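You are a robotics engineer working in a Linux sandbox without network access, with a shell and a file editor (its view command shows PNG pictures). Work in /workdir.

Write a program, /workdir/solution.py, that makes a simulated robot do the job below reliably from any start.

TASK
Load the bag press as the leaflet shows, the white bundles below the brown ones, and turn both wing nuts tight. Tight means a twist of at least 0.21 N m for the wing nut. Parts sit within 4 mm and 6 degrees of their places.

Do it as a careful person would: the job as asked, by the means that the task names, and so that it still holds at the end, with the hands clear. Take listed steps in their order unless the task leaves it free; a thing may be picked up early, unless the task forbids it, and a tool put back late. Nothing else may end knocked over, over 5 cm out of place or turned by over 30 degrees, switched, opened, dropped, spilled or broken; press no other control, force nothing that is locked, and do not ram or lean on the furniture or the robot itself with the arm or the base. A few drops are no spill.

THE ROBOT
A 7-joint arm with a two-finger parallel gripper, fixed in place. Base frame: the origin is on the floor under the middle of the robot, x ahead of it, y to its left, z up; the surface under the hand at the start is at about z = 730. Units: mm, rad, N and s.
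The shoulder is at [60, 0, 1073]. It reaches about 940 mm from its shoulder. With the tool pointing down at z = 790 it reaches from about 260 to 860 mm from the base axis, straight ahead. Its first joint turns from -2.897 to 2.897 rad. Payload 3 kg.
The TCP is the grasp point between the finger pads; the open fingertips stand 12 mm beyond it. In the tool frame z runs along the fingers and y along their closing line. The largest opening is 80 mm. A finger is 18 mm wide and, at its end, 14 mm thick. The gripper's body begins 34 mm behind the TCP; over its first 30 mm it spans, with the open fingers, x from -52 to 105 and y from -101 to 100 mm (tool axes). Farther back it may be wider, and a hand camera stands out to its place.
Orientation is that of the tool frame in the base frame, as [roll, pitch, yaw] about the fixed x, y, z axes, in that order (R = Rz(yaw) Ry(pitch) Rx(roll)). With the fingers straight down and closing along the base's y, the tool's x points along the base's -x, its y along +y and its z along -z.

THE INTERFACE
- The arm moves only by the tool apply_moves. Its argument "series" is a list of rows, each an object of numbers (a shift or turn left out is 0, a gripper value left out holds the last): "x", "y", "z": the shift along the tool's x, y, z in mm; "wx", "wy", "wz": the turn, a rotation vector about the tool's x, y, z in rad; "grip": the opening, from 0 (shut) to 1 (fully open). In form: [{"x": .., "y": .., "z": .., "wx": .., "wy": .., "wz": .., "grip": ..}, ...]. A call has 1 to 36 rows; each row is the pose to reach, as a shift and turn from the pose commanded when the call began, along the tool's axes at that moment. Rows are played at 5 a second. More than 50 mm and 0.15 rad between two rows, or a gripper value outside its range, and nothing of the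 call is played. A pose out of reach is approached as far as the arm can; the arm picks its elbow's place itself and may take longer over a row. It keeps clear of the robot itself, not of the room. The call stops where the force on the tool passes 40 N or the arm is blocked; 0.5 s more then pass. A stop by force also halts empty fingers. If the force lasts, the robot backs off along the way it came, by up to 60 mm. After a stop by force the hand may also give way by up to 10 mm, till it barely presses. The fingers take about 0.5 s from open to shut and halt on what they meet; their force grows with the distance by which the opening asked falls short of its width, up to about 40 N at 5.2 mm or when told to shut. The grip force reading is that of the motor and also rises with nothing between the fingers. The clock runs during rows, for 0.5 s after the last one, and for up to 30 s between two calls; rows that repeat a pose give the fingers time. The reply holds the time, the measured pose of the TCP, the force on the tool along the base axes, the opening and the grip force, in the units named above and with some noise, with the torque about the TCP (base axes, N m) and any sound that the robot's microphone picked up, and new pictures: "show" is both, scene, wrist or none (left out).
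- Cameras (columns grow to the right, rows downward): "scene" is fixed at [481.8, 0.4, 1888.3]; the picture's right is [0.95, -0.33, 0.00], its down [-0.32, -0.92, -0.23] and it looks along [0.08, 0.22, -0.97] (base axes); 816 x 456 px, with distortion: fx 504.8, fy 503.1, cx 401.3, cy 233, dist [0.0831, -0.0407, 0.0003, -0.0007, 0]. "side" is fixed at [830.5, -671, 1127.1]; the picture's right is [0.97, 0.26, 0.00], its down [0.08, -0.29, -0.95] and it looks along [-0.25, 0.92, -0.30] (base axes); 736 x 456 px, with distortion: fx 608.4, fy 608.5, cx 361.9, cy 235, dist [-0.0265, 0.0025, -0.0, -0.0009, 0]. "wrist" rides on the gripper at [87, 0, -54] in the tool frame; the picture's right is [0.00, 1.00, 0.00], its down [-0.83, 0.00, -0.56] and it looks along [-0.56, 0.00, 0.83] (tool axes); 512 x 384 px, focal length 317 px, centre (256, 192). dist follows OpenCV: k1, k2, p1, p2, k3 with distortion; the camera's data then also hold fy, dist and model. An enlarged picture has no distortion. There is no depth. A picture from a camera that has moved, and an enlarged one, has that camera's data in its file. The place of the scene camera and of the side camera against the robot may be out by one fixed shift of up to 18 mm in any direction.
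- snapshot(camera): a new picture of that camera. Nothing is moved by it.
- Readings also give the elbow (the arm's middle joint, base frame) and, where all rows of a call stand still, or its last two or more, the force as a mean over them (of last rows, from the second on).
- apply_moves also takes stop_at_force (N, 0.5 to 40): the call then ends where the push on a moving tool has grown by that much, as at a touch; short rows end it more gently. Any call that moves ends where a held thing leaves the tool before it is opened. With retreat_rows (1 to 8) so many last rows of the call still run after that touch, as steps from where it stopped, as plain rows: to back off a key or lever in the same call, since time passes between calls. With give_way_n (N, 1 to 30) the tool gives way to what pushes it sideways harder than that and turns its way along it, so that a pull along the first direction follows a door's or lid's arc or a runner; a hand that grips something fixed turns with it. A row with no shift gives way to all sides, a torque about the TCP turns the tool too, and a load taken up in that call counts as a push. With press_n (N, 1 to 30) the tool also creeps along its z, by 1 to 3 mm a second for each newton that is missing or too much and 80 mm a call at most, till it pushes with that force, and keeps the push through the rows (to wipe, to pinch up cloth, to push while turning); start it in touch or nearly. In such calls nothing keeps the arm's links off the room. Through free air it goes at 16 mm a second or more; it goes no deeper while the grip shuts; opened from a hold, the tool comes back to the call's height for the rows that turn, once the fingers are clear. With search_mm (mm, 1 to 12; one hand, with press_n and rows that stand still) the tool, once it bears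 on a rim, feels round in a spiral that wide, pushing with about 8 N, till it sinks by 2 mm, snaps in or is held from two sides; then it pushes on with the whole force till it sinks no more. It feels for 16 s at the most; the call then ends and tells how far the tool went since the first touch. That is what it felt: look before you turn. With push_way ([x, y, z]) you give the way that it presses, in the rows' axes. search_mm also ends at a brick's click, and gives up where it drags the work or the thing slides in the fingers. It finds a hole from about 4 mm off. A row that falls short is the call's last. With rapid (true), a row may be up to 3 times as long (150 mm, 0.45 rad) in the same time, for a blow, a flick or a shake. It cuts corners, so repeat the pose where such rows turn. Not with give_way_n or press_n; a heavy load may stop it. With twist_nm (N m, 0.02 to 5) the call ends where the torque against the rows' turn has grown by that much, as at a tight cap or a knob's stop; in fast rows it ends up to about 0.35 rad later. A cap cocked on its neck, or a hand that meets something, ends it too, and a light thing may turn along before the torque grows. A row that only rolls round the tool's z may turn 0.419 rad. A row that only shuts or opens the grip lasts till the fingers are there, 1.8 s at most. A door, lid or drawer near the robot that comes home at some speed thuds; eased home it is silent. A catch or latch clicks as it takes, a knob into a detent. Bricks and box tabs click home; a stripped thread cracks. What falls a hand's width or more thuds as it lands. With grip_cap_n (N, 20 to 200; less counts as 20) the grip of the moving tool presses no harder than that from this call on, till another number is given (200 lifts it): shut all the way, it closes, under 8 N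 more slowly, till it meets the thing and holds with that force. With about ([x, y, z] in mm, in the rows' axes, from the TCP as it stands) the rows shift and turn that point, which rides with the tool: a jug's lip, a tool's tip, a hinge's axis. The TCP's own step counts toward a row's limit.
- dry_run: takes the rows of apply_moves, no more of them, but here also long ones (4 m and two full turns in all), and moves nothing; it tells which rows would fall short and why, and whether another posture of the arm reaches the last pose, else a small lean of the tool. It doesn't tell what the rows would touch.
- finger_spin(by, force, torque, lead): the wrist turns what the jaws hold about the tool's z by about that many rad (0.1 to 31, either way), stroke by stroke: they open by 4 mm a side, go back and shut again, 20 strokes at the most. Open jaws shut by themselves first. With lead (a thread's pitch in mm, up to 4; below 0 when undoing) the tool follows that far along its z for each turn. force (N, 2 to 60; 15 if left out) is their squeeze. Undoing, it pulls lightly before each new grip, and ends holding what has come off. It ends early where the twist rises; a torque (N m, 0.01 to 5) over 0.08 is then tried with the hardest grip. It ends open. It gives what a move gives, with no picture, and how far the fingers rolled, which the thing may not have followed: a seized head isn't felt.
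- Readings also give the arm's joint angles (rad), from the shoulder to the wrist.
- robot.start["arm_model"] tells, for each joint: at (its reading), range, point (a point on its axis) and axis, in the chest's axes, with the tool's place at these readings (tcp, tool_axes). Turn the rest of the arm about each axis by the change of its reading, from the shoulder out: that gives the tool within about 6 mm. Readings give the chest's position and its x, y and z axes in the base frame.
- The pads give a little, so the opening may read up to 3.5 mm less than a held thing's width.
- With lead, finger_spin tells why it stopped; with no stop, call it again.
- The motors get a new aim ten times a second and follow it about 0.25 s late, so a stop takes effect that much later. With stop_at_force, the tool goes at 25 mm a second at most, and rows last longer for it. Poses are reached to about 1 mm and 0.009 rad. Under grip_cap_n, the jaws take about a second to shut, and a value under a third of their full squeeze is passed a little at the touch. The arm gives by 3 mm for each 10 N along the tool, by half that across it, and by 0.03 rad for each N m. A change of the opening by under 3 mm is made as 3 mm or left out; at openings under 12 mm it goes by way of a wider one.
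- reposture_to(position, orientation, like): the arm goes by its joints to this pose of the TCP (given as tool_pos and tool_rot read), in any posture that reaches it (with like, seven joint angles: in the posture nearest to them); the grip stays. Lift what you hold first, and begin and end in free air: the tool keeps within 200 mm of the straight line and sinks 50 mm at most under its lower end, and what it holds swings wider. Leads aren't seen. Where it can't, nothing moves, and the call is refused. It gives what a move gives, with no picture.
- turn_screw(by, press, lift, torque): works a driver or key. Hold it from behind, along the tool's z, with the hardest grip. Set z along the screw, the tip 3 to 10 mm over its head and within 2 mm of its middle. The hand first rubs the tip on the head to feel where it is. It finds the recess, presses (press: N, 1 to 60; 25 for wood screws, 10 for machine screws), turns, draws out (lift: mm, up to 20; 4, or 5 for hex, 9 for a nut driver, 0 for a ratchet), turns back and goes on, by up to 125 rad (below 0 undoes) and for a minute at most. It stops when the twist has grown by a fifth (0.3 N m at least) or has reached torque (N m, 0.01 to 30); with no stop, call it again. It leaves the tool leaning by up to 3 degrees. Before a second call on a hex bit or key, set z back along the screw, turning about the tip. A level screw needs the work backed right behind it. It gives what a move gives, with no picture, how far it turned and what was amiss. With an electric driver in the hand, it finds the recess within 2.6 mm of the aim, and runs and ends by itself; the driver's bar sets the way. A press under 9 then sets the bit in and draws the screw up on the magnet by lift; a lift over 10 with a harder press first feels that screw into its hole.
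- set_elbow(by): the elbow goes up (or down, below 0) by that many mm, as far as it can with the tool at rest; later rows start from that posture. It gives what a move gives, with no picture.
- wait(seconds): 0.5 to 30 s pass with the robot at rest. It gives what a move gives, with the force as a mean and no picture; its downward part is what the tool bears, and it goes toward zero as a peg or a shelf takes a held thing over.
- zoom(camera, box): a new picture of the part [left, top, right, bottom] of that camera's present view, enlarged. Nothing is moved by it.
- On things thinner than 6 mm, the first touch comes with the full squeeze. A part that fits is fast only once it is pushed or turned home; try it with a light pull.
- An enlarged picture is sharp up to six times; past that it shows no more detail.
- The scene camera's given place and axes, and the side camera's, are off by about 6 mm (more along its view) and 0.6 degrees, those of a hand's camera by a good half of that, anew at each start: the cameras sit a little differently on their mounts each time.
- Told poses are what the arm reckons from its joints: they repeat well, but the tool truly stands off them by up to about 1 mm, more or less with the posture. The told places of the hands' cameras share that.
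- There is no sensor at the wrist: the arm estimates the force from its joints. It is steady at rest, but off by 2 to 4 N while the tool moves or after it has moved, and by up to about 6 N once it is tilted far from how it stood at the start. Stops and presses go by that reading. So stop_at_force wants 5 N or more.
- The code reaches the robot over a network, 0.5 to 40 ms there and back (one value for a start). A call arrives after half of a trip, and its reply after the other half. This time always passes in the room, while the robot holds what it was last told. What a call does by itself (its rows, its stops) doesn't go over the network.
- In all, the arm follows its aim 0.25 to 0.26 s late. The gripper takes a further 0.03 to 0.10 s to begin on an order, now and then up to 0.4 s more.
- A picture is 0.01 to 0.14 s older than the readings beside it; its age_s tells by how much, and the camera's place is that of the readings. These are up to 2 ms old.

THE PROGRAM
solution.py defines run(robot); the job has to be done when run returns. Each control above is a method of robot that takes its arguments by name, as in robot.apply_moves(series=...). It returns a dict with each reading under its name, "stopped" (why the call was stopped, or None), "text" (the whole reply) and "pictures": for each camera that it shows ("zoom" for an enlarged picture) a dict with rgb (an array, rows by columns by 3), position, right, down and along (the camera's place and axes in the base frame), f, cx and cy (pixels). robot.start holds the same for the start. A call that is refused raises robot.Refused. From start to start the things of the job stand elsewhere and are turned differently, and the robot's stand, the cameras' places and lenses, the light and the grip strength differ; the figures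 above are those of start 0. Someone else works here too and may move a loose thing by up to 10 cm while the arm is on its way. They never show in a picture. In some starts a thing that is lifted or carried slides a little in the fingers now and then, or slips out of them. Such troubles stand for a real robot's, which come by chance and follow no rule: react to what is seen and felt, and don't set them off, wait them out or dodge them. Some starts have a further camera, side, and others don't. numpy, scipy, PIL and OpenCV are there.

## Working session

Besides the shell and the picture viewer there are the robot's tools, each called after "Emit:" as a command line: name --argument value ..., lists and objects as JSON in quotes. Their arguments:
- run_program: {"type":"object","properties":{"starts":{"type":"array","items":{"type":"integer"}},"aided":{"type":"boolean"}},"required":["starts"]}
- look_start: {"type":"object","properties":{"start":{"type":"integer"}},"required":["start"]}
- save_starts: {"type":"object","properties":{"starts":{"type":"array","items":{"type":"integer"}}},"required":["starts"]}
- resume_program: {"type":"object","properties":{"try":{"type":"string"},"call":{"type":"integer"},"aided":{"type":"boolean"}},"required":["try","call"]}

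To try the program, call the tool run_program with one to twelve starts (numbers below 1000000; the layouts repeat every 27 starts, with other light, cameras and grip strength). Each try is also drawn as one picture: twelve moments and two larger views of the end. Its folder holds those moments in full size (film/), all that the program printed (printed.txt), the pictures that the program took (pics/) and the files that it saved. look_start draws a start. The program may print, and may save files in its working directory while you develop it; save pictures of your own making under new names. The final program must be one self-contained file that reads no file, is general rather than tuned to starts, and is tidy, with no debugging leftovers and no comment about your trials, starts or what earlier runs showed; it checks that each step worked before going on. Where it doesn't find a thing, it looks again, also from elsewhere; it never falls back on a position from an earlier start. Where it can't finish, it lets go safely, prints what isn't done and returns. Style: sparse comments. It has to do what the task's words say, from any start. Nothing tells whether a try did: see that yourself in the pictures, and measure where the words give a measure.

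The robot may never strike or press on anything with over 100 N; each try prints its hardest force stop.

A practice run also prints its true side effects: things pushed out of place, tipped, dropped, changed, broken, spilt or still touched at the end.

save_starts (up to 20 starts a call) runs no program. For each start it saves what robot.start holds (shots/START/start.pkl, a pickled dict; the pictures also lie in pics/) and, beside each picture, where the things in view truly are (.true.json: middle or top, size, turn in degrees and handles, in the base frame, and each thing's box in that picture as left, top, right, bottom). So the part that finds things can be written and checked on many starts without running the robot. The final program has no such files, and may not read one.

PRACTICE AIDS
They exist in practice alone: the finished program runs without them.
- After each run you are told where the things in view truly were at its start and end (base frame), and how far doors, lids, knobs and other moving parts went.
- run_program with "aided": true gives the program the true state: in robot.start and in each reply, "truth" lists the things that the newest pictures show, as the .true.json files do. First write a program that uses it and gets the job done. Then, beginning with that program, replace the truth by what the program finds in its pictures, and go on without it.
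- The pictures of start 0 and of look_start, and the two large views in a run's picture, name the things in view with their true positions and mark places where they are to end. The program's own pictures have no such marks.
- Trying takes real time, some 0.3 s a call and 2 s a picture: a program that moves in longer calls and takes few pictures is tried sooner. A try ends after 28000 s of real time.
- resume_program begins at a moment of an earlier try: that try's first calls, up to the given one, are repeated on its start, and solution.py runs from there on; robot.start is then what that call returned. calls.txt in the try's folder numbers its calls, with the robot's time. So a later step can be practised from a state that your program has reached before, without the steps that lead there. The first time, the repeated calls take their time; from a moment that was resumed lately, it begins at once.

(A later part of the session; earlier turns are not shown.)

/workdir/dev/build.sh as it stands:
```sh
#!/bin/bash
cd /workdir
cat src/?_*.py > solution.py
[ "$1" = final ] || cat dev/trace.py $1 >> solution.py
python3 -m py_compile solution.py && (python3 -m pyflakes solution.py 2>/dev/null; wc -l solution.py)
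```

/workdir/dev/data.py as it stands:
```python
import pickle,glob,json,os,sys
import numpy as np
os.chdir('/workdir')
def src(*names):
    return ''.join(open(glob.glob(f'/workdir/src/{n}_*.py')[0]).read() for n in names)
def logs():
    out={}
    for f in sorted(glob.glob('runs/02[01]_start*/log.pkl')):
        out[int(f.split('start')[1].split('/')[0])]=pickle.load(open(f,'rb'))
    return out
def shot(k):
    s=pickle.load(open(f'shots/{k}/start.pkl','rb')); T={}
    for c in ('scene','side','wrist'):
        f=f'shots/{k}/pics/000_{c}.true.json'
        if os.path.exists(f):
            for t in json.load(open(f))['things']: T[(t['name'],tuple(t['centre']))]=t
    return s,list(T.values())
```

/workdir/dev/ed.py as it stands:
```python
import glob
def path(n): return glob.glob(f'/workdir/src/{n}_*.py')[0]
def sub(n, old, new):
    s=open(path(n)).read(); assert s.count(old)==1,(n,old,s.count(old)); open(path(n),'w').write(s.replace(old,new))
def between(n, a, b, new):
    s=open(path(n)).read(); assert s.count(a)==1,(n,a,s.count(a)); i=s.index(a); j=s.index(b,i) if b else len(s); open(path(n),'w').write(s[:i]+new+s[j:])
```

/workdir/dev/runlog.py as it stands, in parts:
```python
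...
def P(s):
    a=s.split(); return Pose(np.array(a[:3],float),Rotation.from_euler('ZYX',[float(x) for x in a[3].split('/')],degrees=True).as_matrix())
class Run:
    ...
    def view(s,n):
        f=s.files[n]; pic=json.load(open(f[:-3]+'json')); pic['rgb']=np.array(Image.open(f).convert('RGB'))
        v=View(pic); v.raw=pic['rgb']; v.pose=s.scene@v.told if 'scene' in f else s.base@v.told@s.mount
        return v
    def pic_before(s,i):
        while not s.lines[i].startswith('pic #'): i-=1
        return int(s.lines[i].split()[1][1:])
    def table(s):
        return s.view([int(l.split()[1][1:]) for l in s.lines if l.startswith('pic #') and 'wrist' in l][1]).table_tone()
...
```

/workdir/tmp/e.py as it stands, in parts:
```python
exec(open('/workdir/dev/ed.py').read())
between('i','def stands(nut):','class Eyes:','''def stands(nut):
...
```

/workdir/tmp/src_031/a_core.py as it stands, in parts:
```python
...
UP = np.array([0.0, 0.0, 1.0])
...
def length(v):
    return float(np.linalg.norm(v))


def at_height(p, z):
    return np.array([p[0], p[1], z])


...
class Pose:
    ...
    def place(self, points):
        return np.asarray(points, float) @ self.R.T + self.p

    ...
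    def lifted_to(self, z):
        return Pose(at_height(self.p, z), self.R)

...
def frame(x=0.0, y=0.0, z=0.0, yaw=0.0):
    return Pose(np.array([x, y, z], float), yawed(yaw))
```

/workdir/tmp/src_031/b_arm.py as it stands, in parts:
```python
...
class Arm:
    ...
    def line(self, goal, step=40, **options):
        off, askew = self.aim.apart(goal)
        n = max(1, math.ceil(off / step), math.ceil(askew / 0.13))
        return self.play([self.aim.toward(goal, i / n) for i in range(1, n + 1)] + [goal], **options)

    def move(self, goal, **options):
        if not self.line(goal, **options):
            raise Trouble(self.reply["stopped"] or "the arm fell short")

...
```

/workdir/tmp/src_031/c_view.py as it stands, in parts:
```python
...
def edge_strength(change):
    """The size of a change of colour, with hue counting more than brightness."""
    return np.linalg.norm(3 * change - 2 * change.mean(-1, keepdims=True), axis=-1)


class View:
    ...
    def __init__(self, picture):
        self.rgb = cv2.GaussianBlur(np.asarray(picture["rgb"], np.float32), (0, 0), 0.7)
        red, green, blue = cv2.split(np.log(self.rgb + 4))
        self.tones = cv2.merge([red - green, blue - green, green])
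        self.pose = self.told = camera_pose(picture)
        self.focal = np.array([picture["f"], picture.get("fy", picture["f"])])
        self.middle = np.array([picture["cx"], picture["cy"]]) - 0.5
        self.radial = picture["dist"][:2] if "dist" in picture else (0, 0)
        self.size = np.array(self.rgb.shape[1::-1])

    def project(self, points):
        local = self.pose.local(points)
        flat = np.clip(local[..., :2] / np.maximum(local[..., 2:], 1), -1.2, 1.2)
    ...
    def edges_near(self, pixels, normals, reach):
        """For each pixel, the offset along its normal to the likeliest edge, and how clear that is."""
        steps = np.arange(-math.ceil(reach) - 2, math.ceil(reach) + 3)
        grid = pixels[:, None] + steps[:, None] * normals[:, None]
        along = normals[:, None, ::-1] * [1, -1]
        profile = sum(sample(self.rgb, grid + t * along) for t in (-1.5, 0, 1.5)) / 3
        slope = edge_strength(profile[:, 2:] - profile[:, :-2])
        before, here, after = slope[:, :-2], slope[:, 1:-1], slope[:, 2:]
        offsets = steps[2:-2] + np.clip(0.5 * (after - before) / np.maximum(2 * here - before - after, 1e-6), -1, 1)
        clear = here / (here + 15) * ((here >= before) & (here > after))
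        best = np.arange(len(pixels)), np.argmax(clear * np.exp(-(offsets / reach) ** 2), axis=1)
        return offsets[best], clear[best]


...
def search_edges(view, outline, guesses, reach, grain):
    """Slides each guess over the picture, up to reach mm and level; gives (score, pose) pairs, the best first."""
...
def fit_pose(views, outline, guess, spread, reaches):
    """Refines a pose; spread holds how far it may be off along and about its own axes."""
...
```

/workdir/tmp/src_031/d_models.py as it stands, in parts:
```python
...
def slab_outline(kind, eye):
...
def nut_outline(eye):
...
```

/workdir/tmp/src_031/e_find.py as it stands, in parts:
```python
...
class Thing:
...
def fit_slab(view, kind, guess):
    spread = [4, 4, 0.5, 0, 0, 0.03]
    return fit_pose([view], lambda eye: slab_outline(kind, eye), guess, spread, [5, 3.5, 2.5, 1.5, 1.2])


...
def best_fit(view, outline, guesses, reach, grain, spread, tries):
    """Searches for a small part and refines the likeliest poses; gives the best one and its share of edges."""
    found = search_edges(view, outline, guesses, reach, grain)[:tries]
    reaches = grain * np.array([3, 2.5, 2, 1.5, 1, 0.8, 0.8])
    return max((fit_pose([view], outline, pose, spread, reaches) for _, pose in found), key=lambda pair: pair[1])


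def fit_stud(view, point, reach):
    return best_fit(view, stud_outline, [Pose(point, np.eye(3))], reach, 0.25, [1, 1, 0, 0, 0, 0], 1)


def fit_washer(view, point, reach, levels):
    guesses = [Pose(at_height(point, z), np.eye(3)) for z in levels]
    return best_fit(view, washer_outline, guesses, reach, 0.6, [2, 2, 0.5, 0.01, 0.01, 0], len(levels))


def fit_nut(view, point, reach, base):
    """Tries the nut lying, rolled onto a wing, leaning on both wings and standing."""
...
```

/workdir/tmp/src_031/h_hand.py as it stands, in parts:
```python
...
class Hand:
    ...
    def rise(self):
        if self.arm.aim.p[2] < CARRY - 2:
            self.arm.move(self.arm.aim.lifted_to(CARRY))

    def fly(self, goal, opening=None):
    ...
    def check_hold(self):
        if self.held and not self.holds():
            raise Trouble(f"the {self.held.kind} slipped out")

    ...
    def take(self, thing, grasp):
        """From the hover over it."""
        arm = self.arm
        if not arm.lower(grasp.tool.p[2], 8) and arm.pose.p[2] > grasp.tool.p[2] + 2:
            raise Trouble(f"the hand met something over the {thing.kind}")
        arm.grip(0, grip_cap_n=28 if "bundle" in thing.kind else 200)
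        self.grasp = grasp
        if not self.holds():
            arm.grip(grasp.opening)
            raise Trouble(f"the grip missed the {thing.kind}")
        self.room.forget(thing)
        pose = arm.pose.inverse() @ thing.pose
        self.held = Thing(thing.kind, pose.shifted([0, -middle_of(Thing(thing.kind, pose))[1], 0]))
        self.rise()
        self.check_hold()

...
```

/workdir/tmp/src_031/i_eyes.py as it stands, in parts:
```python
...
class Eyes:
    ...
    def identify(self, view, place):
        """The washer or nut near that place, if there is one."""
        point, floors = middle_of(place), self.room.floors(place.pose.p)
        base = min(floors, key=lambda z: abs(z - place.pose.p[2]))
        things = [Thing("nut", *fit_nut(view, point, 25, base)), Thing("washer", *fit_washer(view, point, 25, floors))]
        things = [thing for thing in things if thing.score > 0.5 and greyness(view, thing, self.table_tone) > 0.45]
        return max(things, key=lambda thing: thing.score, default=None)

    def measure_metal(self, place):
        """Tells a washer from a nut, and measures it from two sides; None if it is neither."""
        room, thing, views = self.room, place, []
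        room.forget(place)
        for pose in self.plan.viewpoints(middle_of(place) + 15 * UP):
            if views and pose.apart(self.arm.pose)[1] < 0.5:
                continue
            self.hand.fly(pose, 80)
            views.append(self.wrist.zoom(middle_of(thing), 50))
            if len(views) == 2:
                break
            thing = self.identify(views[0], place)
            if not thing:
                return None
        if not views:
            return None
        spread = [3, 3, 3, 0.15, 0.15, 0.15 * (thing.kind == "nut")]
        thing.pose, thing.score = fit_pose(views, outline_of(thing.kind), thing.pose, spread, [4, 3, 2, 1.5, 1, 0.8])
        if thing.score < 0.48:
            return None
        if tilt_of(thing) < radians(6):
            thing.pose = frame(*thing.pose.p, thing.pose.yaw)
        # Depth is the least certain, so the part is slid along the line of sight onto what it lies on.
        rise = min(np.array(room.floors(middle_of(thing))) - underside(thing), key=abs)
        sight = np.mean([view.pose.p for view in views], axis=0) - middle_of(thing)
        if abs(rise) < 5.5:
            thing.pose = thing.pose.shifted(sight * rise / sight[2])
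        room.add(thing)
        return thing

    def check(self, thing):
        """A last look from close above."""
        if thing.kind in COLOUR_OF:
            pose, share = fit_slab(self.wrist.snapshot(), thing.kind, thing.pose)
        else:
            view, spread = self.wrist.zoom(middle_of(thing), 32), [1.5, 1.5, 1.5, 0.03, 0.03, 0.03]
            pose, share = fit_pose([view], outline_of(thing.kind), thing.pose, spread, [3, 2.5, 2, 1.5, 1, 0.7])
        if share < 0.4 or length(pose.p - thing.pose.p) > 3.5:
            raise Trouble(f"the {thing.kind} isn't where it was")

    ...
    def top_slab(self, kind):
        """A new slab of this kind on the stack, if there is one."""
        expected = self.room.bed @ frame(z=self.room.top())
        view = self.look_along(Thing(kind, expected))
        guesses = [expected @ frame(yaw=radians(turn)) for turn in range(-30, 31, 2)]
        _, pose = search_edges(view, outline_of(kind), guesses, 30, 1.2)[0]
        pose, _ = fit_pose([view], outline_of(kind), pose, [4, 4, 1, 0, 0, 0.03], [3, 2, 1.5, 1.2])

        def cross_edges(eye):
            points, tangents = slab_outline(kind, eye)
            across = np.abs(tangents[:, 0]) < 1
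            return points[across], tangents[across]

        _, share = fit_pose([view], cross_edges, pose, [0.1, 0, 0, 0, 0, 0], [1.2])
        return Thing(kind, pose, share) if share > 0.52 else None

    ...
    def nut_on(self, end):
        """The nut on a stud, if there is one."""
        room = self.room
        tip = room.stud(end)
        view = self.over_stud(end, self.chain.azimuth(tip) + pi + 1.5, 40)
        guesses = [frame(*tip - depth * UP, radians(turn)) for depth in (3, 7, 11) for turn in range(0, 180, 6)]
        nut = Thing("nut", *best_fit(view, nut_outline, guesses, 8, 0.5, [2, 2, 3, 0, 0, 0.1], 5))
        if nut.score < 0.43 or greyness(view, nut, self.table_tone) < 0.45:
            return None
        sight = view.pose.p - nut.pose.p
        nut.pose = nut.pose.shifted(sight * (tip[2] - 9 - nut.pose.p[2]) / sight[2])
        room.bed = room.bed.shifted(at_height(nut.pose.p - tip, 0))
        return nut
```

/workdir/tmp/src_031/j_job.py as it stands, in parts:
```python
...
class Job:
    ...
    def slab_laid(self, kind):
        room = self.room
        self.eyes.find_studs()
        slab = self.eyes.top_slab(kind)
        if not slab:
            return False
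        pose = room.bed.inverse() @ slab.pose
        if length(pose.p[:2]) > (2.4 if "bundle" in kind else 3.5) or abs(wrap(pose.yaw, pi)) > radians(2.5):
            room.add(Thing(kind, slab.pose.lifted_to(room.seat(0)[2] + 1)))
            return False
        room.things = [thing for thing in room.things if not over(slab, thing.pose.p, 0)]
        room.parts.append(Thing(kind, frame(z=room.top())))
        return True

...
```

View /workdir/tmp/m1.png

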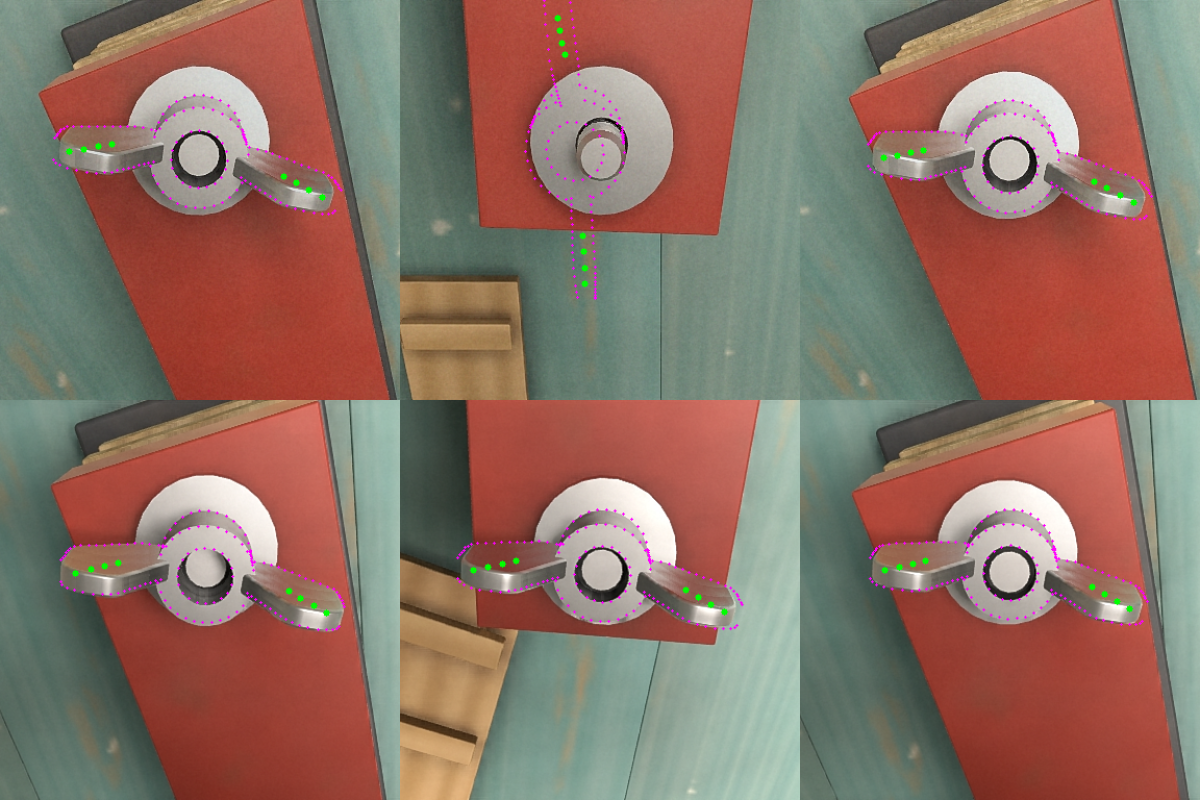

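```bash
cd /workdir; cat > dev/t_nz.py <<'E'
exec(open('/workdir/dev/runlog.py').read())
def wings(eye):
    p,t=nut_outline(eye); k=np.abs(p[:,1])>16; return p[k],t[k]
for name in sorted(glob.glob('runs/031_start*')):
    r=Run(name[5:]); tt=r.table(); o=[]
    for i,l in enumerate(r.lines):
        if l.startswith('. best_fit'):
            pose=P(re.findall(r'<([^<>]*)>',l)[0]); v=r.view(r.pic_before(i))
            o.append('%s:%d'%(l[-3:-1],100*fit_pose([v],wings,pose,[.1,0,0,0,0,0],[.8])[1]))
    print(name[9:],' '.join(o))
E
python3 dev/t_nz.py
```

```text
start12 27:19 57:66 56:58 27:30 27:26 28:29 54:59 58:56 55:56 56:55 57:55 56:54 59:50 59:55 59:51 59:57 58:48 58:56 58:71 59:62 56:58 57:58
start13 25:14 25:35 25:30 26:28 25:18 26:15 27:25 26:19 26:17 56:59 55:60 29:33 57:57 56:53 57:60 56:53 58:57 54:50 58:61 53:47 56:55 55:64 58:63 55:72 56:70 57:61 59:63
start16 37:46 55:73 58:58 39:49 57:61 58:60 58:57 57:55 58:56 58:62 57:58 58:59 57:54 60:70 60:63 59:69 60:70 61:66 59:62 58:64
start25 39:48 59:68 64:60 44:70 40:53 42:71 42:70 59:58 63:66 63:64 66:68 64:61 65:65 67:66 63:65 63:61 63:65 66:75 63:69 64:70 66:73
start26 31:33 56:92 59:94 27:43 56:64 55:62 58:91 54:61 58:85 58:57 56:92 57:56 56:71 60:59 58:89 58:93 60:75 61:73
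start9 37:41 58:72 59:59 41:47 60:69 62:66 54:59 62:72 62:58 58:72 61:63 59:70 56:56 64:69 60:73 62:63 62:66 63:66
```

```bash
cd /workdir; cat > /tmp/e1.py <<'E'
exec(open('/workdir/dev/ed.py').read())
sub('c','''        self.size = np.array(self.rgb.shape[1::-1])
''','''        self.size = np.array(self.rgb.shape[1::-1])
        smooth = cv2.blur(self.rgb, (1, 5))
        self.noise = 2 * np.percentile(edge_strength(smooth[::4, 2::4] - smooth[::4, :-2:4]), 40)
''')
sub('c','''        clear = here / (here + 15) * ((here >= before) & (here > after))
''','''        peak = np.maximum(here - self.noise, 0) * ((here >= before) & (here > after))
        clear = peak / (peak + 15)
''')
E
python3 /tmp/e1.py; cat > dev/t_sh.py <<'E'
exec(open('/workdir/dev/runlog.py').read())
from collections import defaultdict
def outline_of(kind): return {"washer": washer_outline, "nut": nut_outline}.get(kind, lambda eye: slab_outline(kind, eye))
def poses(l): return [P(x) for x in re.findall(r'<([-\d. ]+ [-\d./]+)>',l)]
def both(v,f):
    n=v.noise; v.noise=0; a=f(); v.noise=n; return a,f()
def one(name):
    r=Run(name[5:]); D=defaultdict(list); bed=r.bed; N=[]; nl=0
    H=[14,30,40,56,66,82,92,108,130]
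    for i,l in enumerate(r.lines):
        if l.startswith('= find_studs'): bed=poses(l)[0]
        if l.startswith('. best_fit') and (len(D['nut_on+'])<5 or float(l[-5:-1])<.5):
            v=r.view(r.pic_before(i)); N.append(v.noise); e=int(next(x for x in r.lines[i:] if x.startswith('= nut_on')).split()[2]); tip=bed.place([e*108,0,142])
            g=[frame(*tip - d * UP, radians(t)) for d in (3, 7, 11) for t in range(0, 180, 6)]
            D['nut_on'+'-+'[float(l[-5:-1])>.48]].append(both(v,lambda:best_fit(v,nut_outline,g,8,.5,[2,2,3,0,0,.1],5)[1]))
            D['stud under nut' if float(l[-5:-1])>.48 else 'stud+'].append(both(v,lambda:fit_stud(v,tip,8)[1]))
        if l.startswith('= stud_tip') and 'None' not in l and len(D['stud+'])<4:
            v=r.view(r.pic_before(i)); tip=np.array(eval(l.split('->')[1])); D['stud+'].append(both(v,lambda:fit_stud(v,tip,8)[1]))
        if l.startswith('= stud_tip') and 'None' not in l and nl==8 and not D['washer_on+']:
            v=r.view(r.pic_before(i)); seat=at_height(eval(l.split('->')[1]),860); D['washer_on-'].append(both(v,lambda:fit_washer(v,seat,6,[860])[1]))
        if l.startswith('= washer_on'):
            v=r.view(r.pic_before(i)); seat=bed.place([int(l.split()[2])*108,0,130]); D['washer_on'+'-+'['True' in l]].append(both(v,lambda:fit_washer(v,seat,6,[860])[1]))
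        if l.startswith('< slab_laid True'): nl+=1
        if l.startswith('= top_slab'):
            v=r.view(r.pic_before(i))
            for k,tag in ((nl,'-+'['None' not in l]),)+(((nl+1,'-'),) if nl<7 and 'None' not in l else ()):
                kind=ORDER[k]; ex=bed@frame(z=H[k])
                def f():
                    _,p=search_edges(v,outline_of(kind),[ex@frame(yaw=radians(t)) for t in range(-30,31,2)],30,1.2)[0]
                    p,_=fit_pose([v],outline_of(kind),p,[4,4,1,0,0,.03],[3,2,1.5,1.2])
                    def ce(eye):
                        a,t=slab_outline(kind,eye); m=np.abs(t[:,0])<1; return a[m],t[m]
                    return fit_pose([v],ce,p,[.1,0,0,0,0,0],[1.2])[1]
                D['top'+tag].append(both(v,f))
        if l.startswith('= slabs_in'):
            v=r.view(r.pic_before(i)); ks=re.findall(r'([a-z][a-z ]+)<',l.split('->')[1])
            for k,p in zip(ks,poses(l)):
                D['slab+'].append(both(v,lambda:fit_slab(v,k.strip(),p)[1]))
                D['slab-'].append(both(v,lambda:fit_slab(v,k.strip(),p@frame(25,30,0,.5))[1]))
        if l.startswith('= identify'):
            v=r.view(r.pic_before(i)); p=poses(l)[0]; pt=p.p+10*UP
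            end=next(x for x in r.lines[i:] if x.startswith(('< measure_metal','> measure_metal')))
            good=end.startswith('<') and float(end[-4:])>.5 and 'None' not in l; kind='washer' if 'washer<' in l.split('->')[1] else 'nut'
            if len(D['id nut-'])>8 and not good: continue
            D['id nut'+'-+'[good and kind=='nut']].append(both(v,lambda:fit_nut(v,pt,25,746 if kind=='washer' else 730)[1]))
            D['id washer'+'-+'[good and kind=='washer']].append(both(v,lambda:fit_washer(v,pt,25,[730,746])[1]))
    return name,np.median(N or [0]),dict(D)
from multiprocessing import Pool
R=Pool(2).map(one,[n for a in sys.argv[1:] for n in sorted(glob.glob('runs/'+a))],1)
print([(n[5:],round(m,1)) for n,m,_ in R])
for k in sorted({k for _,_,D in R for k in D}):
    a=np.array([x for _,_,D in R for x in D.get(k,[])])
    if len(a): print('%-16s n%3d'%(k,len(a)),'old',np.percentile(a[:,0],[0,5,50,95,100]),'new',np.percentile(a[:,1],[0,5,50,95,100]))
E
time python3 dev/t_sh.py '029*' '031*'
```

```text
[('029_start1', np.float32(4.3)), ('029_start12', np.float64(0.0)), ('029_start3', np.float32(4.2)), ('029_start6', np.float32(4.3)), ('031_start12', np.float32(4.5)), ('031_start13', np.float32(4.3)), ('031_start16', np.float32(6.3)), ('031_start25', np.float32(7.2)), ('031_start26', np.float32(4.9)), ('031_start9', np.float32(7.6))]
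id nut+          n 61 old [0.6  0.63 0.72 0.85 0.89] new [0.54 0.58 0.71 0.84 0.89]
id nut-          n 28 old [0.21 0.3  0.53 0.63 0.64] new [0.12 0.24 0.47 0.51 0.53]
id washer+       n 19 old [0.91 0.91 0.93 0.95 0.95] new [0.91 0.91 0.93 0.95 0.95]
id washer-       n 70 old [0.11 0.18 0.3  0.46 0.5 ] new [0.05 0.13 0.21 0.34 0.37]
nut_on+          n 45 old [0.53 0.54 0.56 0.63 0.65] new [0.5  0.52 0.55 0.58 0.62]
nut_on-          n 43 old [0.24 0.25 0.27 0.42 0.43] new [0.19 0.21 0.22 0.29 0.3 ]
slab+            n383 old [0.   0.   0.78 0.96 1.  ] new [0.   0.   0.78 0.96 1.  ]
slab-            n383 old [0.   0.   0.21 0.3  0.38] new [0.   0.   0.12 0.2  0.27]
stud under nut   n 45 old [0.41 0.45 0.62 0.69 0.71] new [0.37 0.4  0.62 0.68 0.69]
stud+            n 83 old [0.82 0.86 0.91 0.96 0.97] new [0.78 0.84 0.91 0.96 0.97]
top+             n 75 old [0.56 0.64 0.74 0.83 0.85] new [0.55 0.64 0.73 0.81 0.83]
top-             n 80 old [0.02 0.04 0.22 0.42 0.47] new [0.   0.   0.09 0.32 0.43]
washer_on+       n 18 old [0.78 0.79 0.81 0.85 0.85] new [0.77 0.78 0.81 0.84 0.85]
washer_on-       n 10 old [0.19 0.19 0.26 0.45 0.45] new [0.16 0.16 0.17 0.2  0.21]
real	1m11.995s
user	2m10.347s
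sys	0m1.839s
```

```bash
cd /workdir; cat > /tmp/e1.py <<'E'
exec(open('/workdir/dev/ed.py').read())
sub('i','nut.score < 0.43','nut.score < 0.4')
sub('i','thing.score > 0.5 and greyness','thing.score > 0.45 and greyness')
sub('i','thing.score < 0.48','thing.score < 0.44')
sub('i','''        """A new slab of this kind on the stack, if there is one."""''','''        """The best fit of a new slab of this kind on the stack, rated by its short edges."""''')
sub('i','''        return Thing(kind, pose, share) if share > 0.52 else None''','''        return Thing(kind, pose, share)''')
sub('j','''        if not slab:
            return False
        pose = room''','''        if slab.score < (0.38 if self.lost is None else 0.5):
            return False
        pose = room''')
sub('i','''        if share < 0.4 or length(pose.p - thing.pose.p) > 3.5:''','''        if share < 0.35 or length(pose.p - thing.pose.p) > 3.5:''')
sub('h','''        if self.arm.aim.p[2] < CARRY - 2:
            self.arm.move(self.arm.aim.lifted_to(CARRY))
''','''        arm = self.arm
        if arm.aim.p[2] < CARRY - 2 and not arm.line(arm.aim.lifted_to(CARRY)):
            self.check_hold()
            arm.move(arm.aim.lifted_to(CARRY))
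''')
E
python3 /tmp/e1.py; dev/build.sh; grep -h in_hand runs/031_*/log.txt | awk '{print $3,$NF}' | sort | tr '\n' ' ' | sed 's/ beam / /g; s/ board / /g; s/ nut / n/g; s/ washer / w/g'
```

```text
1979 solution.py
beam 0.96 0.97 0.98 0.98 0.98 0.99 0.95 0.97 0.97 0.97 0.98 0.98 0.98 0.98 0.98 0.98 0.98 0.98 0.98 0.98 0.99 0.99 0.99 0.99 n0.56 n0.60 n0.61 n0.62 n0.64 n0.64 n0.64 n0.65 n0.65 n0.65 n0.65 n0.67 w0.91 w0.92 w0.92 w0.92 w0.93 w0.94 w0.94 w0.94 w0.94 w0.94 w0.95 w0.96 
```

Emit:
run_program --starts '[27,29,31,32,34,35,37,38,41,42,44,45]'

```text
start 27: the program ran to its end; ended at 1071 s after 724 calls; force stops 1, the hardest at 40 N; side effects: none; picture: runs/033_start27/film.png
truly, at the start (base frame, mm): press bed middle [448.0, 343.0, 801.0], turned -42.0 degrees; white bag bundle middle [210.0, 414.0, 738.0], turned -60.0 degrees; press board middle [599.0, 179.0, 735.0], turned 45.0 degrees; white bag bundle middle [403.0, 207.0, 738.0], turned 147.0 degrees; press board middle [676.0, 137.0, 735.0], turned 46.0 degrees; brown bag bundle middle [490.0, 693.0, 738.0], turned 166.0 degrees; press board middle [841.0, 8.0, 735.0], turned -173.0 degrees; brown bag bundle middle [121.0, 546.0, 738.0], turned 57.0 degrees; press beam middle [680.0, 422.0, 741.0], turned -56.0 degrees; washer middle [317.0, 605.0, 748.0], turned -40.0 degrees; washer middle [359.0, 570.0, 748.0], turned -40.0 degrees; wing nut middle [454.0, 500.0, 739.0], turned 19.0 degrees; wing nut middle [375.0, 798.0, 739.0], turned 161.0 degrees; washer rest middle [301.0, 618.0, 738.0], turned -40.0 degrees
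truly, at the end (base frame, mm): press bed middle [449.0, 342.0, 801.0], turned -43.0 degrees; white bag bundle middle [448.0, 342.0, 776.0], turned -43.0 degrees; press board middle [448.0, 342.0, 764.0], turned 138.0 degrees; white bag bundle middle [450.0, 341.0, 751.0], turned 137.0 degrees; press board middle [449.0, 343.0, 789.0], turned 137.0 degrees; brown bag bundle middle [448.0, 343.0, 828.0], turned 137.0 degrees; press board middle [450.0, 342.0, 815.0], turned 137.0 degrees; brown bag bundle middle [449.0, 341.0, 802.0], turned -43.0 degrees; press beam middle [450.0, 342.0, 846.0], turned -43.0 degrees; washer middle [370.0, 415.0, 859.0], turned -57.0 degrees; washer middle [528.0, 269.0, 859.0], turned -71.0 degrees; wing nut middle [369.0, 415.0, 874.0], turned 44.0 degrees; wing nut middle [528.0, 269.0, 874.0], turned 99.0 degrees
calls 724 troubles: take the hand met something over the board

start 29: the program ran to its end; ended at 965 s after 670 calls; force stops 0; side effects: none; picture: runs/033_start29/film.png
truly, at the start (base frame, mm): press bed middle [459.0, 467.0, 801.0], turned -43.0 degrees; white bag bundle middle [134.0, 604.0, 738.0], turned 39.0 degrees; press board middle [597.0, 320.0, 735.0], turned 39.0 degrees; white bag bundle middle [333.0, 388.0, 738.0], turned -41.0 degrees; press board middle [637.0, 232.0, 735.0], turned 43.0 degrees; brown bag bundle middle [243.0, 579.0, 738.0], turned 54.0 degrees; press board middle [780.0, 109.0, 735.0], turned -107.0 degrees; brown bag bundle middle [26.0, 708.0, 738.0], turned -172.0 degrees; press beam middle [515.0, 577.0, 741.0], turned -51.0 degrees; washer middle [306.0, 725.0, 748.0], turned -43.0 degrees; washer middle [346.0, 688.0, 748.0], turned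 -43.0 degrees; wing nut middle [154.0, 756.0, 739.0], turned 161.0 degrees; wing nut middle [413.0, 768.0, 739.0], turned -152.0 degrees
truly, at the end (base frame, mm): press bed middle [460.0, 466.0, 801.0], turned -43.0 degrees; white bag bundle middle [460.0, 468.0, 776.0], turned -43.0 degrees; press board middle [462.0, 467.0, 789.0], turned -43.0 degrees; white bag bundle middle [460.0, 466.0, 751.0], turned -43.0 degrees; press board middle [459.0, 468.0, 815.0], turned 137.0 degrees; brown bag bundle middle [461.0, 468.0, 802.0], turned -43.0 degrees; press board middle [459.0, 468.0, 764.0], turned -43.0 degrees; brown bag bundle middle [461.0, 467.0, 827.0], turned 136.0 degrees; press beam middle [461.0, 466.0, 846.0], turned -43.0 degrees; washer middle [539.0, 393.0, 859.0], turned -76.0 degrees; washer middle [382.0, 541.0, 859.0], turned -56.0 degrees; wing nut middle [381.0, 540.0, 874.0], turned -4.0 degrees; wing nut middle [538.0, 392.0, 874.0], turned -27.0 degrees
calls 670 troubles:

start 31: the program ran to its end; ended at 1112 s after 775 calls; force stops 0; side effects: none; picture: runs/033_start31/film.png
truly, at the start (base frame, mm): press bed middle [371.0, 371.0, 801.0], turned -45.0 degrees; white bag bundle middle [96.0, 529.0, 738.0], turned 51.0 degrees; press board middle [464.0, 191.0, 735.0], turned 45.0 degrees; white bag bundle middle [326.0, 237.0, 738.0], turned -79.0 degrees; press board middle [595.0, 179.0, 735.0], turned 40.0 degrees; brown bag bundle middle [185.0, 452.0, 738.0], turned 48.0 degrees; press board middle [638.0, 69.0, 735.0], turned -135.0 degrees; brown bag bundle middle [-49.0, 607.0, 738.0], turned -24.0 degrees; press beam middle [446.0, 575.0, 741.0], turned 128.0 degrees; washer middle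 [210.0, 631.0, 748.0], turned -49.0 degrees; washer middle [246.0, 589.0, 748.0], turned -49.0 degrees; wing nut middle [295.0, 745.0, 739.0], turned -12.0 degrees; wing nut middle [374.0, 507.0, 739.0], turned 158.0 degrees
truly, at the end (base frame, mm): press bed middle [371.0, 371.0, 801.0], turned -45.0 degrees; white bag bundle middle [371.0, 373.0, 776.0], turned -45.0 degrees; press board middle [372.0, 371.0, 764.0], turned -45.0 degrees; white bag bundle middle [372.0, 373.0, 751.0], turned -44.0 degrees; press board middle [371.0, 372.0, 789.0], turned 135.0 degrees; brown bag bundle middle [371.0, 373.0, 801.0], turned -45.0 degrees; press board middle [372.0, 373.0, 814.0], turned -45.0 degrees; brown bag bundle middle [372.0, 372.0, 827.0], turned -45.0 degrees; press beam middle [372.0, 372.0, 846.0], turned 135.0 degrees; washer middle [295.0, 448.0, 859.0], turned -56.0 degrees; washer middle [448.0, 296.0, 859.0], turned -80.0 degrees; wing nut middle [448.0, 295.0, 874.0], turned 152.0 degrees; wing nut middle [295.0, 447.0, 874.0], turned -89.0 degrees
calls 775 troubles: take the nut slipped out | check the nut isn't where it was

start 32: the program ran to its end; ended at 1140 s after 788 calls; force stops 0; side effects: none; picture: runs/033_start32/film.png
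truly, at the start (base frame, mm): press bed middle [490.0, 360.0, 801.0], turned -66.0 degrees; white bag bundle middle [184.0, 488.0, 738.0], turned 40.0 degrees; press board middle [611.0, 178.0, 735.0], turned 47.0 degrees; white bag bundle middle [390.0, 244.0, 738.0], turned 132.0 degrees; press board middle [658.0, 110.0, 735.0], turned 46.0 degrees; brown bag bundle middle [255.0, 416.0, 738.0], turned 52.0 degrees; press board middle [807.0, 46.0, 735.0], turned 78.0 degrees; brown bag bundle middle [100.0, 591.0, 738.0], turned 100.0 degrees; press beam middle [690.0, 383.0, 741.0], turned 136.0 degrees; washer middle [346.0, 587.0, 748.0], turned -51.0 degrees; washer middle [380.0, 544.0, 748.0], turned -51.0 degrees; wing nut middle [509.0, 582.0, 739.0], turned -142.0 degrees; wing nut middle [569.0, 506.0, 739.0], turned 125.0 degrees; washer rest middle [334.0, 603.0, 738.0], turned -51.0 degrees
truly, at the end (base frame, mm): press bed middle [490.0, 359.0, 801.0], turned -68.0 degrees; white bag bundle middle [490.0, 362.0, 776.0], turned -67.0 degrees; press board middle [490.0, 360.0, 764.0], turned 113.0 degrees; white bag bundle middle [491.0, 360.0, 752.0], turned 113.0 degrees; press board middle [491.0, 360.0, 789.0], turned 112.0 degrees; brown bag bundle middle [491.0, 361.0, 802.0], turned -68.0 degrees; press board middle [491.0, 360.0, 815.0], turned 112.0 degrees; brown bag bundle middle [491.0, 359.0, 827.0], turned 113.0 degrees; press beam middle [491.0, 360.0, 846.0], turned 112.0 degrees; washer middle [449.0, 460.0, 859.0], turned -69.0 degrees; washer middle [532.0, 259.0, 859.0], turned -84.0 degrees; wing nut middle [531.0, 260.0, 874.0], turned 22.0 degrees; wing nut middle [449.0, 459.0, 874.0], turned 36.0 degrees
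calls 788 troubles: check the brown bundle isn't where it was

start 34: the program ran to its end; ended at 634 s after 442 calls; force stops 0; side effects: none; picture: runs/033_start34/film.png
truly, at the start (base frame, mm): press bed middle [543.0, -52.0, 801.0], turned -83.0 degrees; white bag bundle middle [459.0, 240.0, 738.0], turned 1.0 degrees; press board middle [511.0, -251.0, 735.0], turned 2.0 degrees; white bag bundle middle [403.0, -46.0, 738.0], turned 96.0 degrees; press board middle [486.0, -334.0, 735.0], turned 1.0 degrees; brown bag bundle middle [486.0, 163.0, 738.0], turned -3.0 degrees; press board middle [602.0, -463.0, 735.0], turned 174.0 degrees; brown bag bundle middle [428.0, 320.0, 738.0], turned 4.0 degrees; press beam middle [665.0, -13.0, 741.0], turned 87.0 degrees; washer middle [637.0, 238.0, 748.0], turned -95.0 degrees; washer middle [632.0, 183.0, 748.0], turned -95.0 degrees; wing nut middle [548.0, 391.0, 739.0], turned -92.0 degrees; wing nut middle [389.0, 408.0, 739.0], turned 41.0 degrees
truly, at the end (base frame, mm): press bed middle [543.0, -52.0, 801.0], turned -83.0 degrees; white bag bundle middle [458.0, 238.0, 738.0], turned 0.0 degrees; press board middle [511.0, -251.0, 735.0], turned 2.0 degrees; white bag bundle middle [539.0, -52.0, 752.0], turned 97.0 degrees; press board middle [484.0, -347.0, 735.0], turned -2.0 degrees; brown bag bundle middle [486.0, 163.0, 738.0], turned -3.0 degrees; press board middle [602.0, -463.0, 735.0], turned 174.0 degrees; brown bag bundle middle [428.0, 320.0, 738.0], turned 4.0 degrees; press beam middle [665.0, -13.0, 741.0], turned 87.0 degrees; washer middle [637.0, 238.0, 748.0], turned -95.0 degrees; washer middle [632.0, 183.0, 748.0], turned -95.0 degrees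; wing nut middle [548.0, 391.0, 739.0], turned -92.0 degrees; wing nut middle [389.0, 408.0, 739.0], turned 41.0 degrees
Stopped at layer 2 (board): the board doesn't go down. Not done: layer 2 (board), layer 3 (white bundle), layer 4 (board), layer 5 (brown bundle), layer 6 (board), layer 7 (brown bundle), layer 8 (beam), washer 1, washer 2, wing nut 1, wing nut 2, tightening the wing nuts.
calls 442 troubles: find_studs the studs aren't to be seen | lay_slab the white bundle doesn't go down | lay_slab the board doesn't go down | lay_slab the board doesn't go down | lay_slab the board doesn't go down | lay_slab the board doesn't go down | lay_slab the board doesn't go down | lay_slab the board doesn't go down | lay_slab the board doesn't go down | lay_slab the board doesn't go down

start 35: the program ran to its end; ended at 953 s after 671 calls; force stops 0; side effects: none; picture: runs/033_start35/film.png
truly, at the start (base frame, mm): press bed middle [403.0, 346.0, 801.0], turned -53.0 degrees; white bag bundle middle [137.0, 476.0, 738.0], turned 57.0 degrees; press board middle [529.0, 165.0, 735.0], turned 41.0 degrees; white bag bundle middle [292.0, 284.0, 738.0], turned -36.0 degrees; press board middle [686.0, 161.0, 735.0], turned 45.0 degrees; brown bag bundle middle [216.0, 428.0, 738.0], turned 46.0 degrees; press board middle [682.0, 33.0, 735.0], turned 53.0 degrees; brown bag bundle middle [63.0, 680.0, 738.0], turned -86.0 degrees; press beam middle [527.0, 453.0, 741.0], turned -34.0 degrees; washer middle [272.0, 583.0, 748.0], turned -45.0 degrees; washer middle [311.0, 544.0, 748.0], turned -45.0 degrees; wing nut middle [382.0, 542.0, 739.0], turned 132.0 degrees; wing nut middle [343.0, 729.0, 739.0], turned -107.0 degrees
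truly, at the end (base frame, mm): press bed middle [402.0, 346.0, 801.0], turned -53.0 degrees; white bag bundle middle [402.0, 347.0, 776.0], turned -53.0 degrees; press board middle [402.0, 347.0, 764.0], turned 127.0 degrees; white bag bundle middle [404.0, 346.0, 751.0], turned -53.0 degrees; press board middle [403.0, 346.0, 815.0], turned 127.0 degrees; brown bag bundle middle [403.0, 346.0, 802.0], turned -53.0 degrees; press board middle [403.0, 347.0, 789.0], turned 127.0 degrees; brown bag bundle middle [403.0, 348.0, 828.0], turned -53.0 degrees; press beam middle [403.0, 346.0, 846.0], turned -53.0 degrees; washer middle [338.0, 432.0, 859.0], turned -62.0 degrees; washer middle [468.0, 260.0, 859.0], turned -76.0 degrees; wing nut middle [337.0, 432.0, 874.0], turned 92.0 degrees; wing nut middle [467.0, 259.0, 874.0], turned -135.0 degrees
calls 671 troubles: check the board isn't where it was

start 37: the program ran to its end; ended at 1045 s after 703 calls; force stops 0; side effects: none; picture: runs/033_start37/film.png
truly, at the start (base frame, mm): press bed middle [488.0, 410.0, 801.0], turned -49.0 degrees; white bag bundle middle [269.0, 600.0, 738.0], turned 44.0 degrees; press board middle [659.0, 289.0, 735.0], turned 42.0 degrees; white bag bundle middle [375.0, 355.0, 738.0], turned 136.0 degrees; press board middle [675.0, 194.0, 735.0], turned 45.0 degrees; brown bag bundle middle [257.0, 478.0, 738.0], turned 47.0 degrees; press board middle [769.0, 23.0, 735.0], turned -77.0 degrees; brown bag bundle middle [98.0, 640.0, 738.0], turned -95.0 degrees; press beam middle [567.0, 496.0, 741.0], turned -47.0 degrees; washer middle [401.0, 690.0, 748.0], turned -51.0 degrees; washer middle [435.0, 647.0, 748.0], turned -51.0 degrees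; wing nut middle [232.0, 701.0, 739.0], turned 175.0 degrees; wing nut middle [581.0, 600.0, 739.0], turned 67.0 degrees
truly, at the end (base frame, mm): press bed middle [488.0, 409.0, 801.0], turned -49.0 degrees; white bag bundle middle [488.0, 410.0, 776.0], turned -49.0 degrees; press board middle [488.0, 409.0, 764.0], turned 131.0 degrees; white bag bundle middle [490.0, 409.0, 751.0], turned 131.0 degrees; press board middle [488.0, 410.0, 815.0], turned 131.0 degrees; brown bag bundle middle [489.0, 409.0, 802.0], turned -49.0 degrees; press board middle [489.0, 409.0, 789.0], turned -49.0 degrees; brown bag bundle middle [488.0, 410.0, 828.0], turned 131.0 degrees; press beam middle [489.0, 409.0, 846.0], turned -49.0 degrees; washer middle [418.0, 491.0, 859.0], turned -67.0 degrees; washer middle [559.0, 328.0, 859.0], turned -83.0 degrees; wing nut middle [417.0, 490.0, 874.0], turned 103.0 degrees; wing nut middle [559.0, 327.0, 874.0], turned 98.0 degrees
calls 703 troubles: take the hand met something over the board

start 38: the program ran to its end; ended at 1144 s after 779 calls; force stops 0; side effects: none; picture: runs/033_start38/film.png
truly, at the start (base frame, mm): press bed middle [676.0, -27.0, 801.0], turned -96.0 degrees; white bag bundle middle [840.0, 232.0, 738.0], turned 92.0 degrees; press board middle [706.0, -259.0, 735.0], turned -1.0 degrees; white bag bundle middle [555.0, 34.0, 738.0], turned -103.0 degrees; press board middle [665.0, -340.0, 735.0], turned 0.0 degrees; brown bag bundle middle [601.0, 230.0, 738.0], turned 11.0 degrees; press board middle [646.0, -519.0, 735.0], turned -76.0 degrees; brown bag bundle middle [617.0, 346.0, 738.0], turned 4.0 degrees; press beam middle [804.0, -62.0, 741.0], turned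 -93.0 degrees; washer middle [754.0, 240.0, 748.0], turned -87.0 degrees; washer middle [757.0, 185.0, 748.0], turned -87.0 degrees; wing nut middle [583.0, 426.0, 739.0], turned 119.0 degrees; wing nut middle [820.0, 425.0, 739.0], turned 134.0 degrees; washer rest middle [753.0, 260.0, 738.0], turned -87.0 degrees
truly, at the end (base frame, mm): press bed middle [676.0, -28.0, 801.0], turned -96.0 degrees; white bag bundle middle [676.0, -28.0, 777.0], turned 84.0 degrees; press board middle [677.0, -27.0, 789.0], turned 85.0 degrees; white bag bundle middle [677.0, -28.0, 752.0], turned -96.0 degrees; press board middle [676.0, -27.0, 764.0], turned 85.0 degrees; brown bag bundle middle [677.0, -26.0, 802.0], turned -95.0 degrees; press board middle [677.0, -28.0, 815.0], turned -96.0 degrees; brown bag bundle middle [677.0, -27.0, 828.0], turned -95.0 degrees; press beam middle [677.0, -29.0, 846.0], turned -96.0 degrees; washer middle [687.0, 80.0, 859.0], turned -100.0 degrees; washer middle [666.0, -136.0, 859.0], turned -106.0 degrees; wing nut middle [687.0, 80.0, 874.0], turned -33.0 degrees; wing nut middle [666.0, -135.0, 874.0], turned -100.0 degrees
calls 779 troubles: start_nut the nut doesn't take on the thread

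start 41: the program ran to its end; ended at 302 s after 217 calls; force stops 0; side effects: none; picture: runs/033_start41/film.png
truly, at the start (base frame, mm): press bed middle [462.0, 444.0, 801.0], turned -55.0 degrees; white bag bundle middle [184.0, 568.0, 738.0], turned 47.0 degrees; press board middle [688.0, 389.0, 735.0], turned 45.0 degrees; white bag bundle middle [359.0, 344.0, 738.0], turned -63.0 degrees; press board middle [656.0, 237.0, 735.0], turned 48.0 degrees; brown bag bundle middle [253.0, 523.0, 738.0], turned 49.0 degrees; press board middle [839.0, 158.0, 735.0], turned 32.0 degrees; brown bag bundle middle [98.0, 637.0, 738.0], turned -107.0 degrees; press beam middle [446.0, 725.0, 741.0], turned -45.0 degrees; washer middle [312.0, 681.0, 748.0], turned -55.0 degrees; washer middle [344.0, 636.0, 748.0], turned -55.0 degrees; wing nut middle [139.0, 798.0, 739.0], turned -3.0 degrees; wing nut middle [272.0, 762.0, 747.0], turned -147.0 degrees; washer rest middle [301.0, 697.0, 738.0], turned -55.0 degrees
truly, at the end (base frame, mm): press bed middle [462.0, 444.0, 801.0], turned -55.0 degrees; white bag bundle middle [184.0, 568.0, 738.0], turned 47.0 degrees; press board middle [688.0, 389.0, 735.0], turned 45.0 degrees; white bag bundle middle [466.0, 443.0, 752.0], turned -55.0 degrees; press board middle [656.0, 237.0, 735.0], turned 48.0 degrees; brown bag bundle middle [253.0, 523.0, 738.0], turned 49.0 degrees; press board middle [839.0, 158.0, 735.0], turned 32.0 degrees; brown bag bundle middle [98.0, 637.0, 738.0], turned -107.0 degrees; press beam middle [446.0, 725.0, 741.0], turned -45.0 degrees; washer middle [312.0, 681.0, 748.0], turned -55.0 degrees; washer middle [344.0, 636.0, 748.0], turned -55.0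 degrees; wing nut middle [139.0, 798.0, 739.0], turned -3.0 degrees; wing nut middle [272.0, 762.0, 747.0], turned -147.0 degrees
Stopped at layer 1 (white bundle): the hand met something over the white bundle. Not done: layer 1 (white bundle), layer 2 (board), layer 3 (white bundle), layer 4 (board), layer 5 (brown bundle), layer 6 (board), layer 7 (brown bundle), layer 8 (beam), washer 1, washer 2, wing nut 1, wing nut 2, tightening the wing nuts.
calls 217 troubles: lay_slab the white bundle doesn't go down | set_down the white bundle slipped out | take the hand met something over the white bundle | check the white bundle isn't where it was | take the hand met something over the white bundle

start 42: the program ran to its end; ended at 549 s after 219 calls; force stops 0; side effects: none; picture: runs/033_start42/film.png
truly, at the start (base frame, mm): press bed middle [309.0, 385.0, 801.0], turned -136.0 degrees; white bag bundle middle [149.0, 473.0, 738.0], turned 41.0 degrees; press board middle [600.0, 257.0, 735.0], turned 57.0 degrees; white bag bundle middle [378.0, 177.0, 738.0], turned -71.0 degrees; press board middle [653.0, 114.0, 735.0], turned 28.0 degrees; brown bag bundle middle [215.0, 428.0, 738.0], turned 46.0 degrees; press board middle [732.0, 19.0, 735.0], turned 40.0 degrees; brown bag bundle middle [48.0, 570.0, 738.0], turned -23.0 degrees; press beam middle [363.0, 662.0, 741.0], turned 132.0 degrees; washer middle [258.0, 587.0, 748.0], turned -43.0 degrees; washer middle [298.0, 550.0, 748.0], turned -43.0 degrees; wing nut middle [154.0, 637.0, 739.0], turned -86.0 degrees; wing nut middle [97.0, 714.0, 739.0], turned -74.0 degrees
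truly, at the end (base frame, mm): press bed middle [309.0, 385.0, 801.0], turned -136.0 degrees; white bag bundle middle [149.0, 473.0, 738.0], turned 41.0 degrees; press board middle [600.0, 257.0, 735.0], turned 57.0 degrees; white bag bundle middle [378.0, 177.0, 738.0], turned -71.0 degrees; press board middle [653.0, 114.0, 735.0], turned 28.0 degrees; brown bag bundle middle [215.0, 428.0, 738.0], turned 46.0 degrees; press board middle [732.0, 19.0, 735.0], turned 40.0 degrees; brown bag bundle middle [48.0, 570.0, 738.0], turned -23.0 degrees; press beam middle [363.0, 662.0, 741.0], turned 132.0 degrees; washer middle [258.0, 587.0, 748.0], turned -43.0 degrees; washer middle [298.0, 550.0, 748.0], turned -43.0 degrees; wing nut middle [154.0, 637.0, 739.0], turned -86.0 degrees; wing nut middle [97.0, 714.0, 739.0], turned -74.0 degrees
Stopped at finding the press: the press isn't to be found. Not done: finding the press, layer 1 (white bundle), layer 2 (board), layer 3 (white bundle), layer 4 (board), layer 5 (brown bundle), layer 6 (board), layer 7 (brown bundle), layer 8 (beam), washer 1, washer 2, wing nut 1, wing nut 2, tightening the wing nuts.
calls 219 troubles: get_bearings the press isn't to be found | get_bearings the press isn't to be found | get_bearings the press isn't to be found | get_bearings the press isn't to be found | get_bearings the press isn't to be found | get_bearings the press isn't to be found | get_bearings the press isn't to be found | get_bearings the press isn't to be found

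start 44: the program ran to its end; ended at 1190 s after 808 calls; force stops 1, the hardest at 40 N; side effects: none; picture: runs/033_start44/film.png
truly, at the start (base frame, mm): press bed middle [533.0, 398.0, 801.0], turned -45.0 degrees; white bag bundle middle [175.0, 509.0, 738.0], turned -51.0 degrees; press board middle [625.0, 187.0, 735.0], turned 45.0 degrees; white bag bundle middle [410.0, 270.0, 738.0], turned -45.0 degrees; press board middle [730.0, 118.0, 735.0], turned 44.0 degrees; brown bag bundle middle [307.0, 454.0, 738.0], turned 42.0 degrees; press board middle [829.0, 56.0, 735.0], turned 45.0 degrees; brown bag bundle middle [237.0, 798.0, 738.0], turned -8.0 degrees; press beam middle [653.0, 513.0, 741.0], turned 128.0 degrees; washer middle [387.0, 616.0, 748.0], turned -58.0 degrees; washer middle [416.0, 569.0, 748.0], turned -58.0 degrees; wing nut middle [310.0, 715.0, 740.0], turned 122.0 degrees; wing nut middle [425.0, 726.0, 739.0], turned -10.0 degrees; washer rest middle [376.0, 632.0, 738.0], turned -58.0 degrees
truly, at the end (base frame, mm): press bed middle [533.0, 398.0, 801.0], turned -45.0 degrees; white bag bundle middle [532.0, 398.0, 776.0], turned -44.0 degrees; press board middle [533.0, 399.0, 815.0], turned 135.0 degrees; white bag bundle middle [535.0, 396.0, 751.0], turned -45.0 degrees; press board middle [532.0, 398.0, 764.0], turned 135.0 degrees; brown bag bundle middle [533.0, 399.0, 802.0], turned -44.0 degrees; press board middle [533.0, 399.0, 789.0], turned 135.0 degrees; brown bag bundle middle [533.0, 398.0, 828.0], turned -45.0 degrees; press beam middle [533.0, 399.0, 846.0], turned 135.0 degrees; washer middle [456.0, 474.0, 859.0], turned -74.0 degrees; washer middle [610.0, 322.0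, 859.0], turned -87.0 degrees; wing nut middle [456.0, 474.0, 874.0], turned -139.0 degrees; wing nut middle [609.0, 321.0, 874.0], turned 89.0 degrees
calls 808 troubles: check the board isn't where it was | put_washer the washer doesn't go down | check the nut isn't where it was

start 45: the program ran to its end; ended at 1065 s after 734 calls; force stops 0; side effects: none; picture: runs/033_start45/film.png
truly, at the start (base frame, mm): press bed middle [466.0, 381.0, 801.0], turned -43.0 degrees; white bag bundle middle [199.0, 598.0, 738.0], turned 24.0 degrees; press board middle [567.0, 212.0, 735.0], turned 45.0 degrees; white bag bundle middle [426.0, 257.0, 738.0], turned -50.0 degrees; press board middle [671.0, 197.0, 735.0], turned 48.0 degrees; brown bag bundle middle [279.0, 485.0, 738.0], turned 38.0 degrees; press board middle [803.0, 142.0, 735.0], turned 42.0 degrees; brown bag bundle middle [101.0, 748.0, 738.0], turned -133.0 degrees; press beam middle [520.0, 501.0, 741.0], turned 128.0 degrees; washer middle [343.0, 654.0, 748.0], turned -45.0 degrees; washer middle [382.0, 615.0, 748.0], turned -45.0 degrees; wing nut middle [309.0, 832.0, 739.0], turned 8.0 degrees; wing nut middle [423.0, 695.0, 739.0], turned -146.0 degrees; washer rest middle [329.0, 668.0, 738.0], turned -45.0 degrees
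truly, at the end (base frame, mm): press bed middle [466.0, 381.0, 801.0], turned -43.0 degrees; white bag bundle middle [467.0, 382.0, 776.0], turned -43.0 degrees; press board middle [467.0, 382.0, 764.0], turned -43.0 degrees; white bag bundle middle [466.0, 380.0, 752.0], turned -43.0 degrees; press board middle [467.0, 382.0, 789.0], turned 137.0 degrees; brown bag bundle middle [467.0, 381.0, 802.0], turned -44.0 degrees; press board middle [467.0, 382.0, 815.0], turned 136.0 degrees; brown bag bundle middle [467.0, 381.0, 827.0], turned 137.0 degrees; press beam middle [467.0, 382.0, 846.0], turned 137.0 degrees; washer middle [388.0, 456.0, 859.0], turned -61.0 degrees; washer middle [546.0, 307.0, 859.0], turned -77.0 degrees; wing nut middle [388.0, 455.0, 874.0], turned -144.0 degrees; wing nut middle [545.0, 307.0, 874.0], turned 33.0 degrees
calls 734 troubles: take the white bundle slipped out
```

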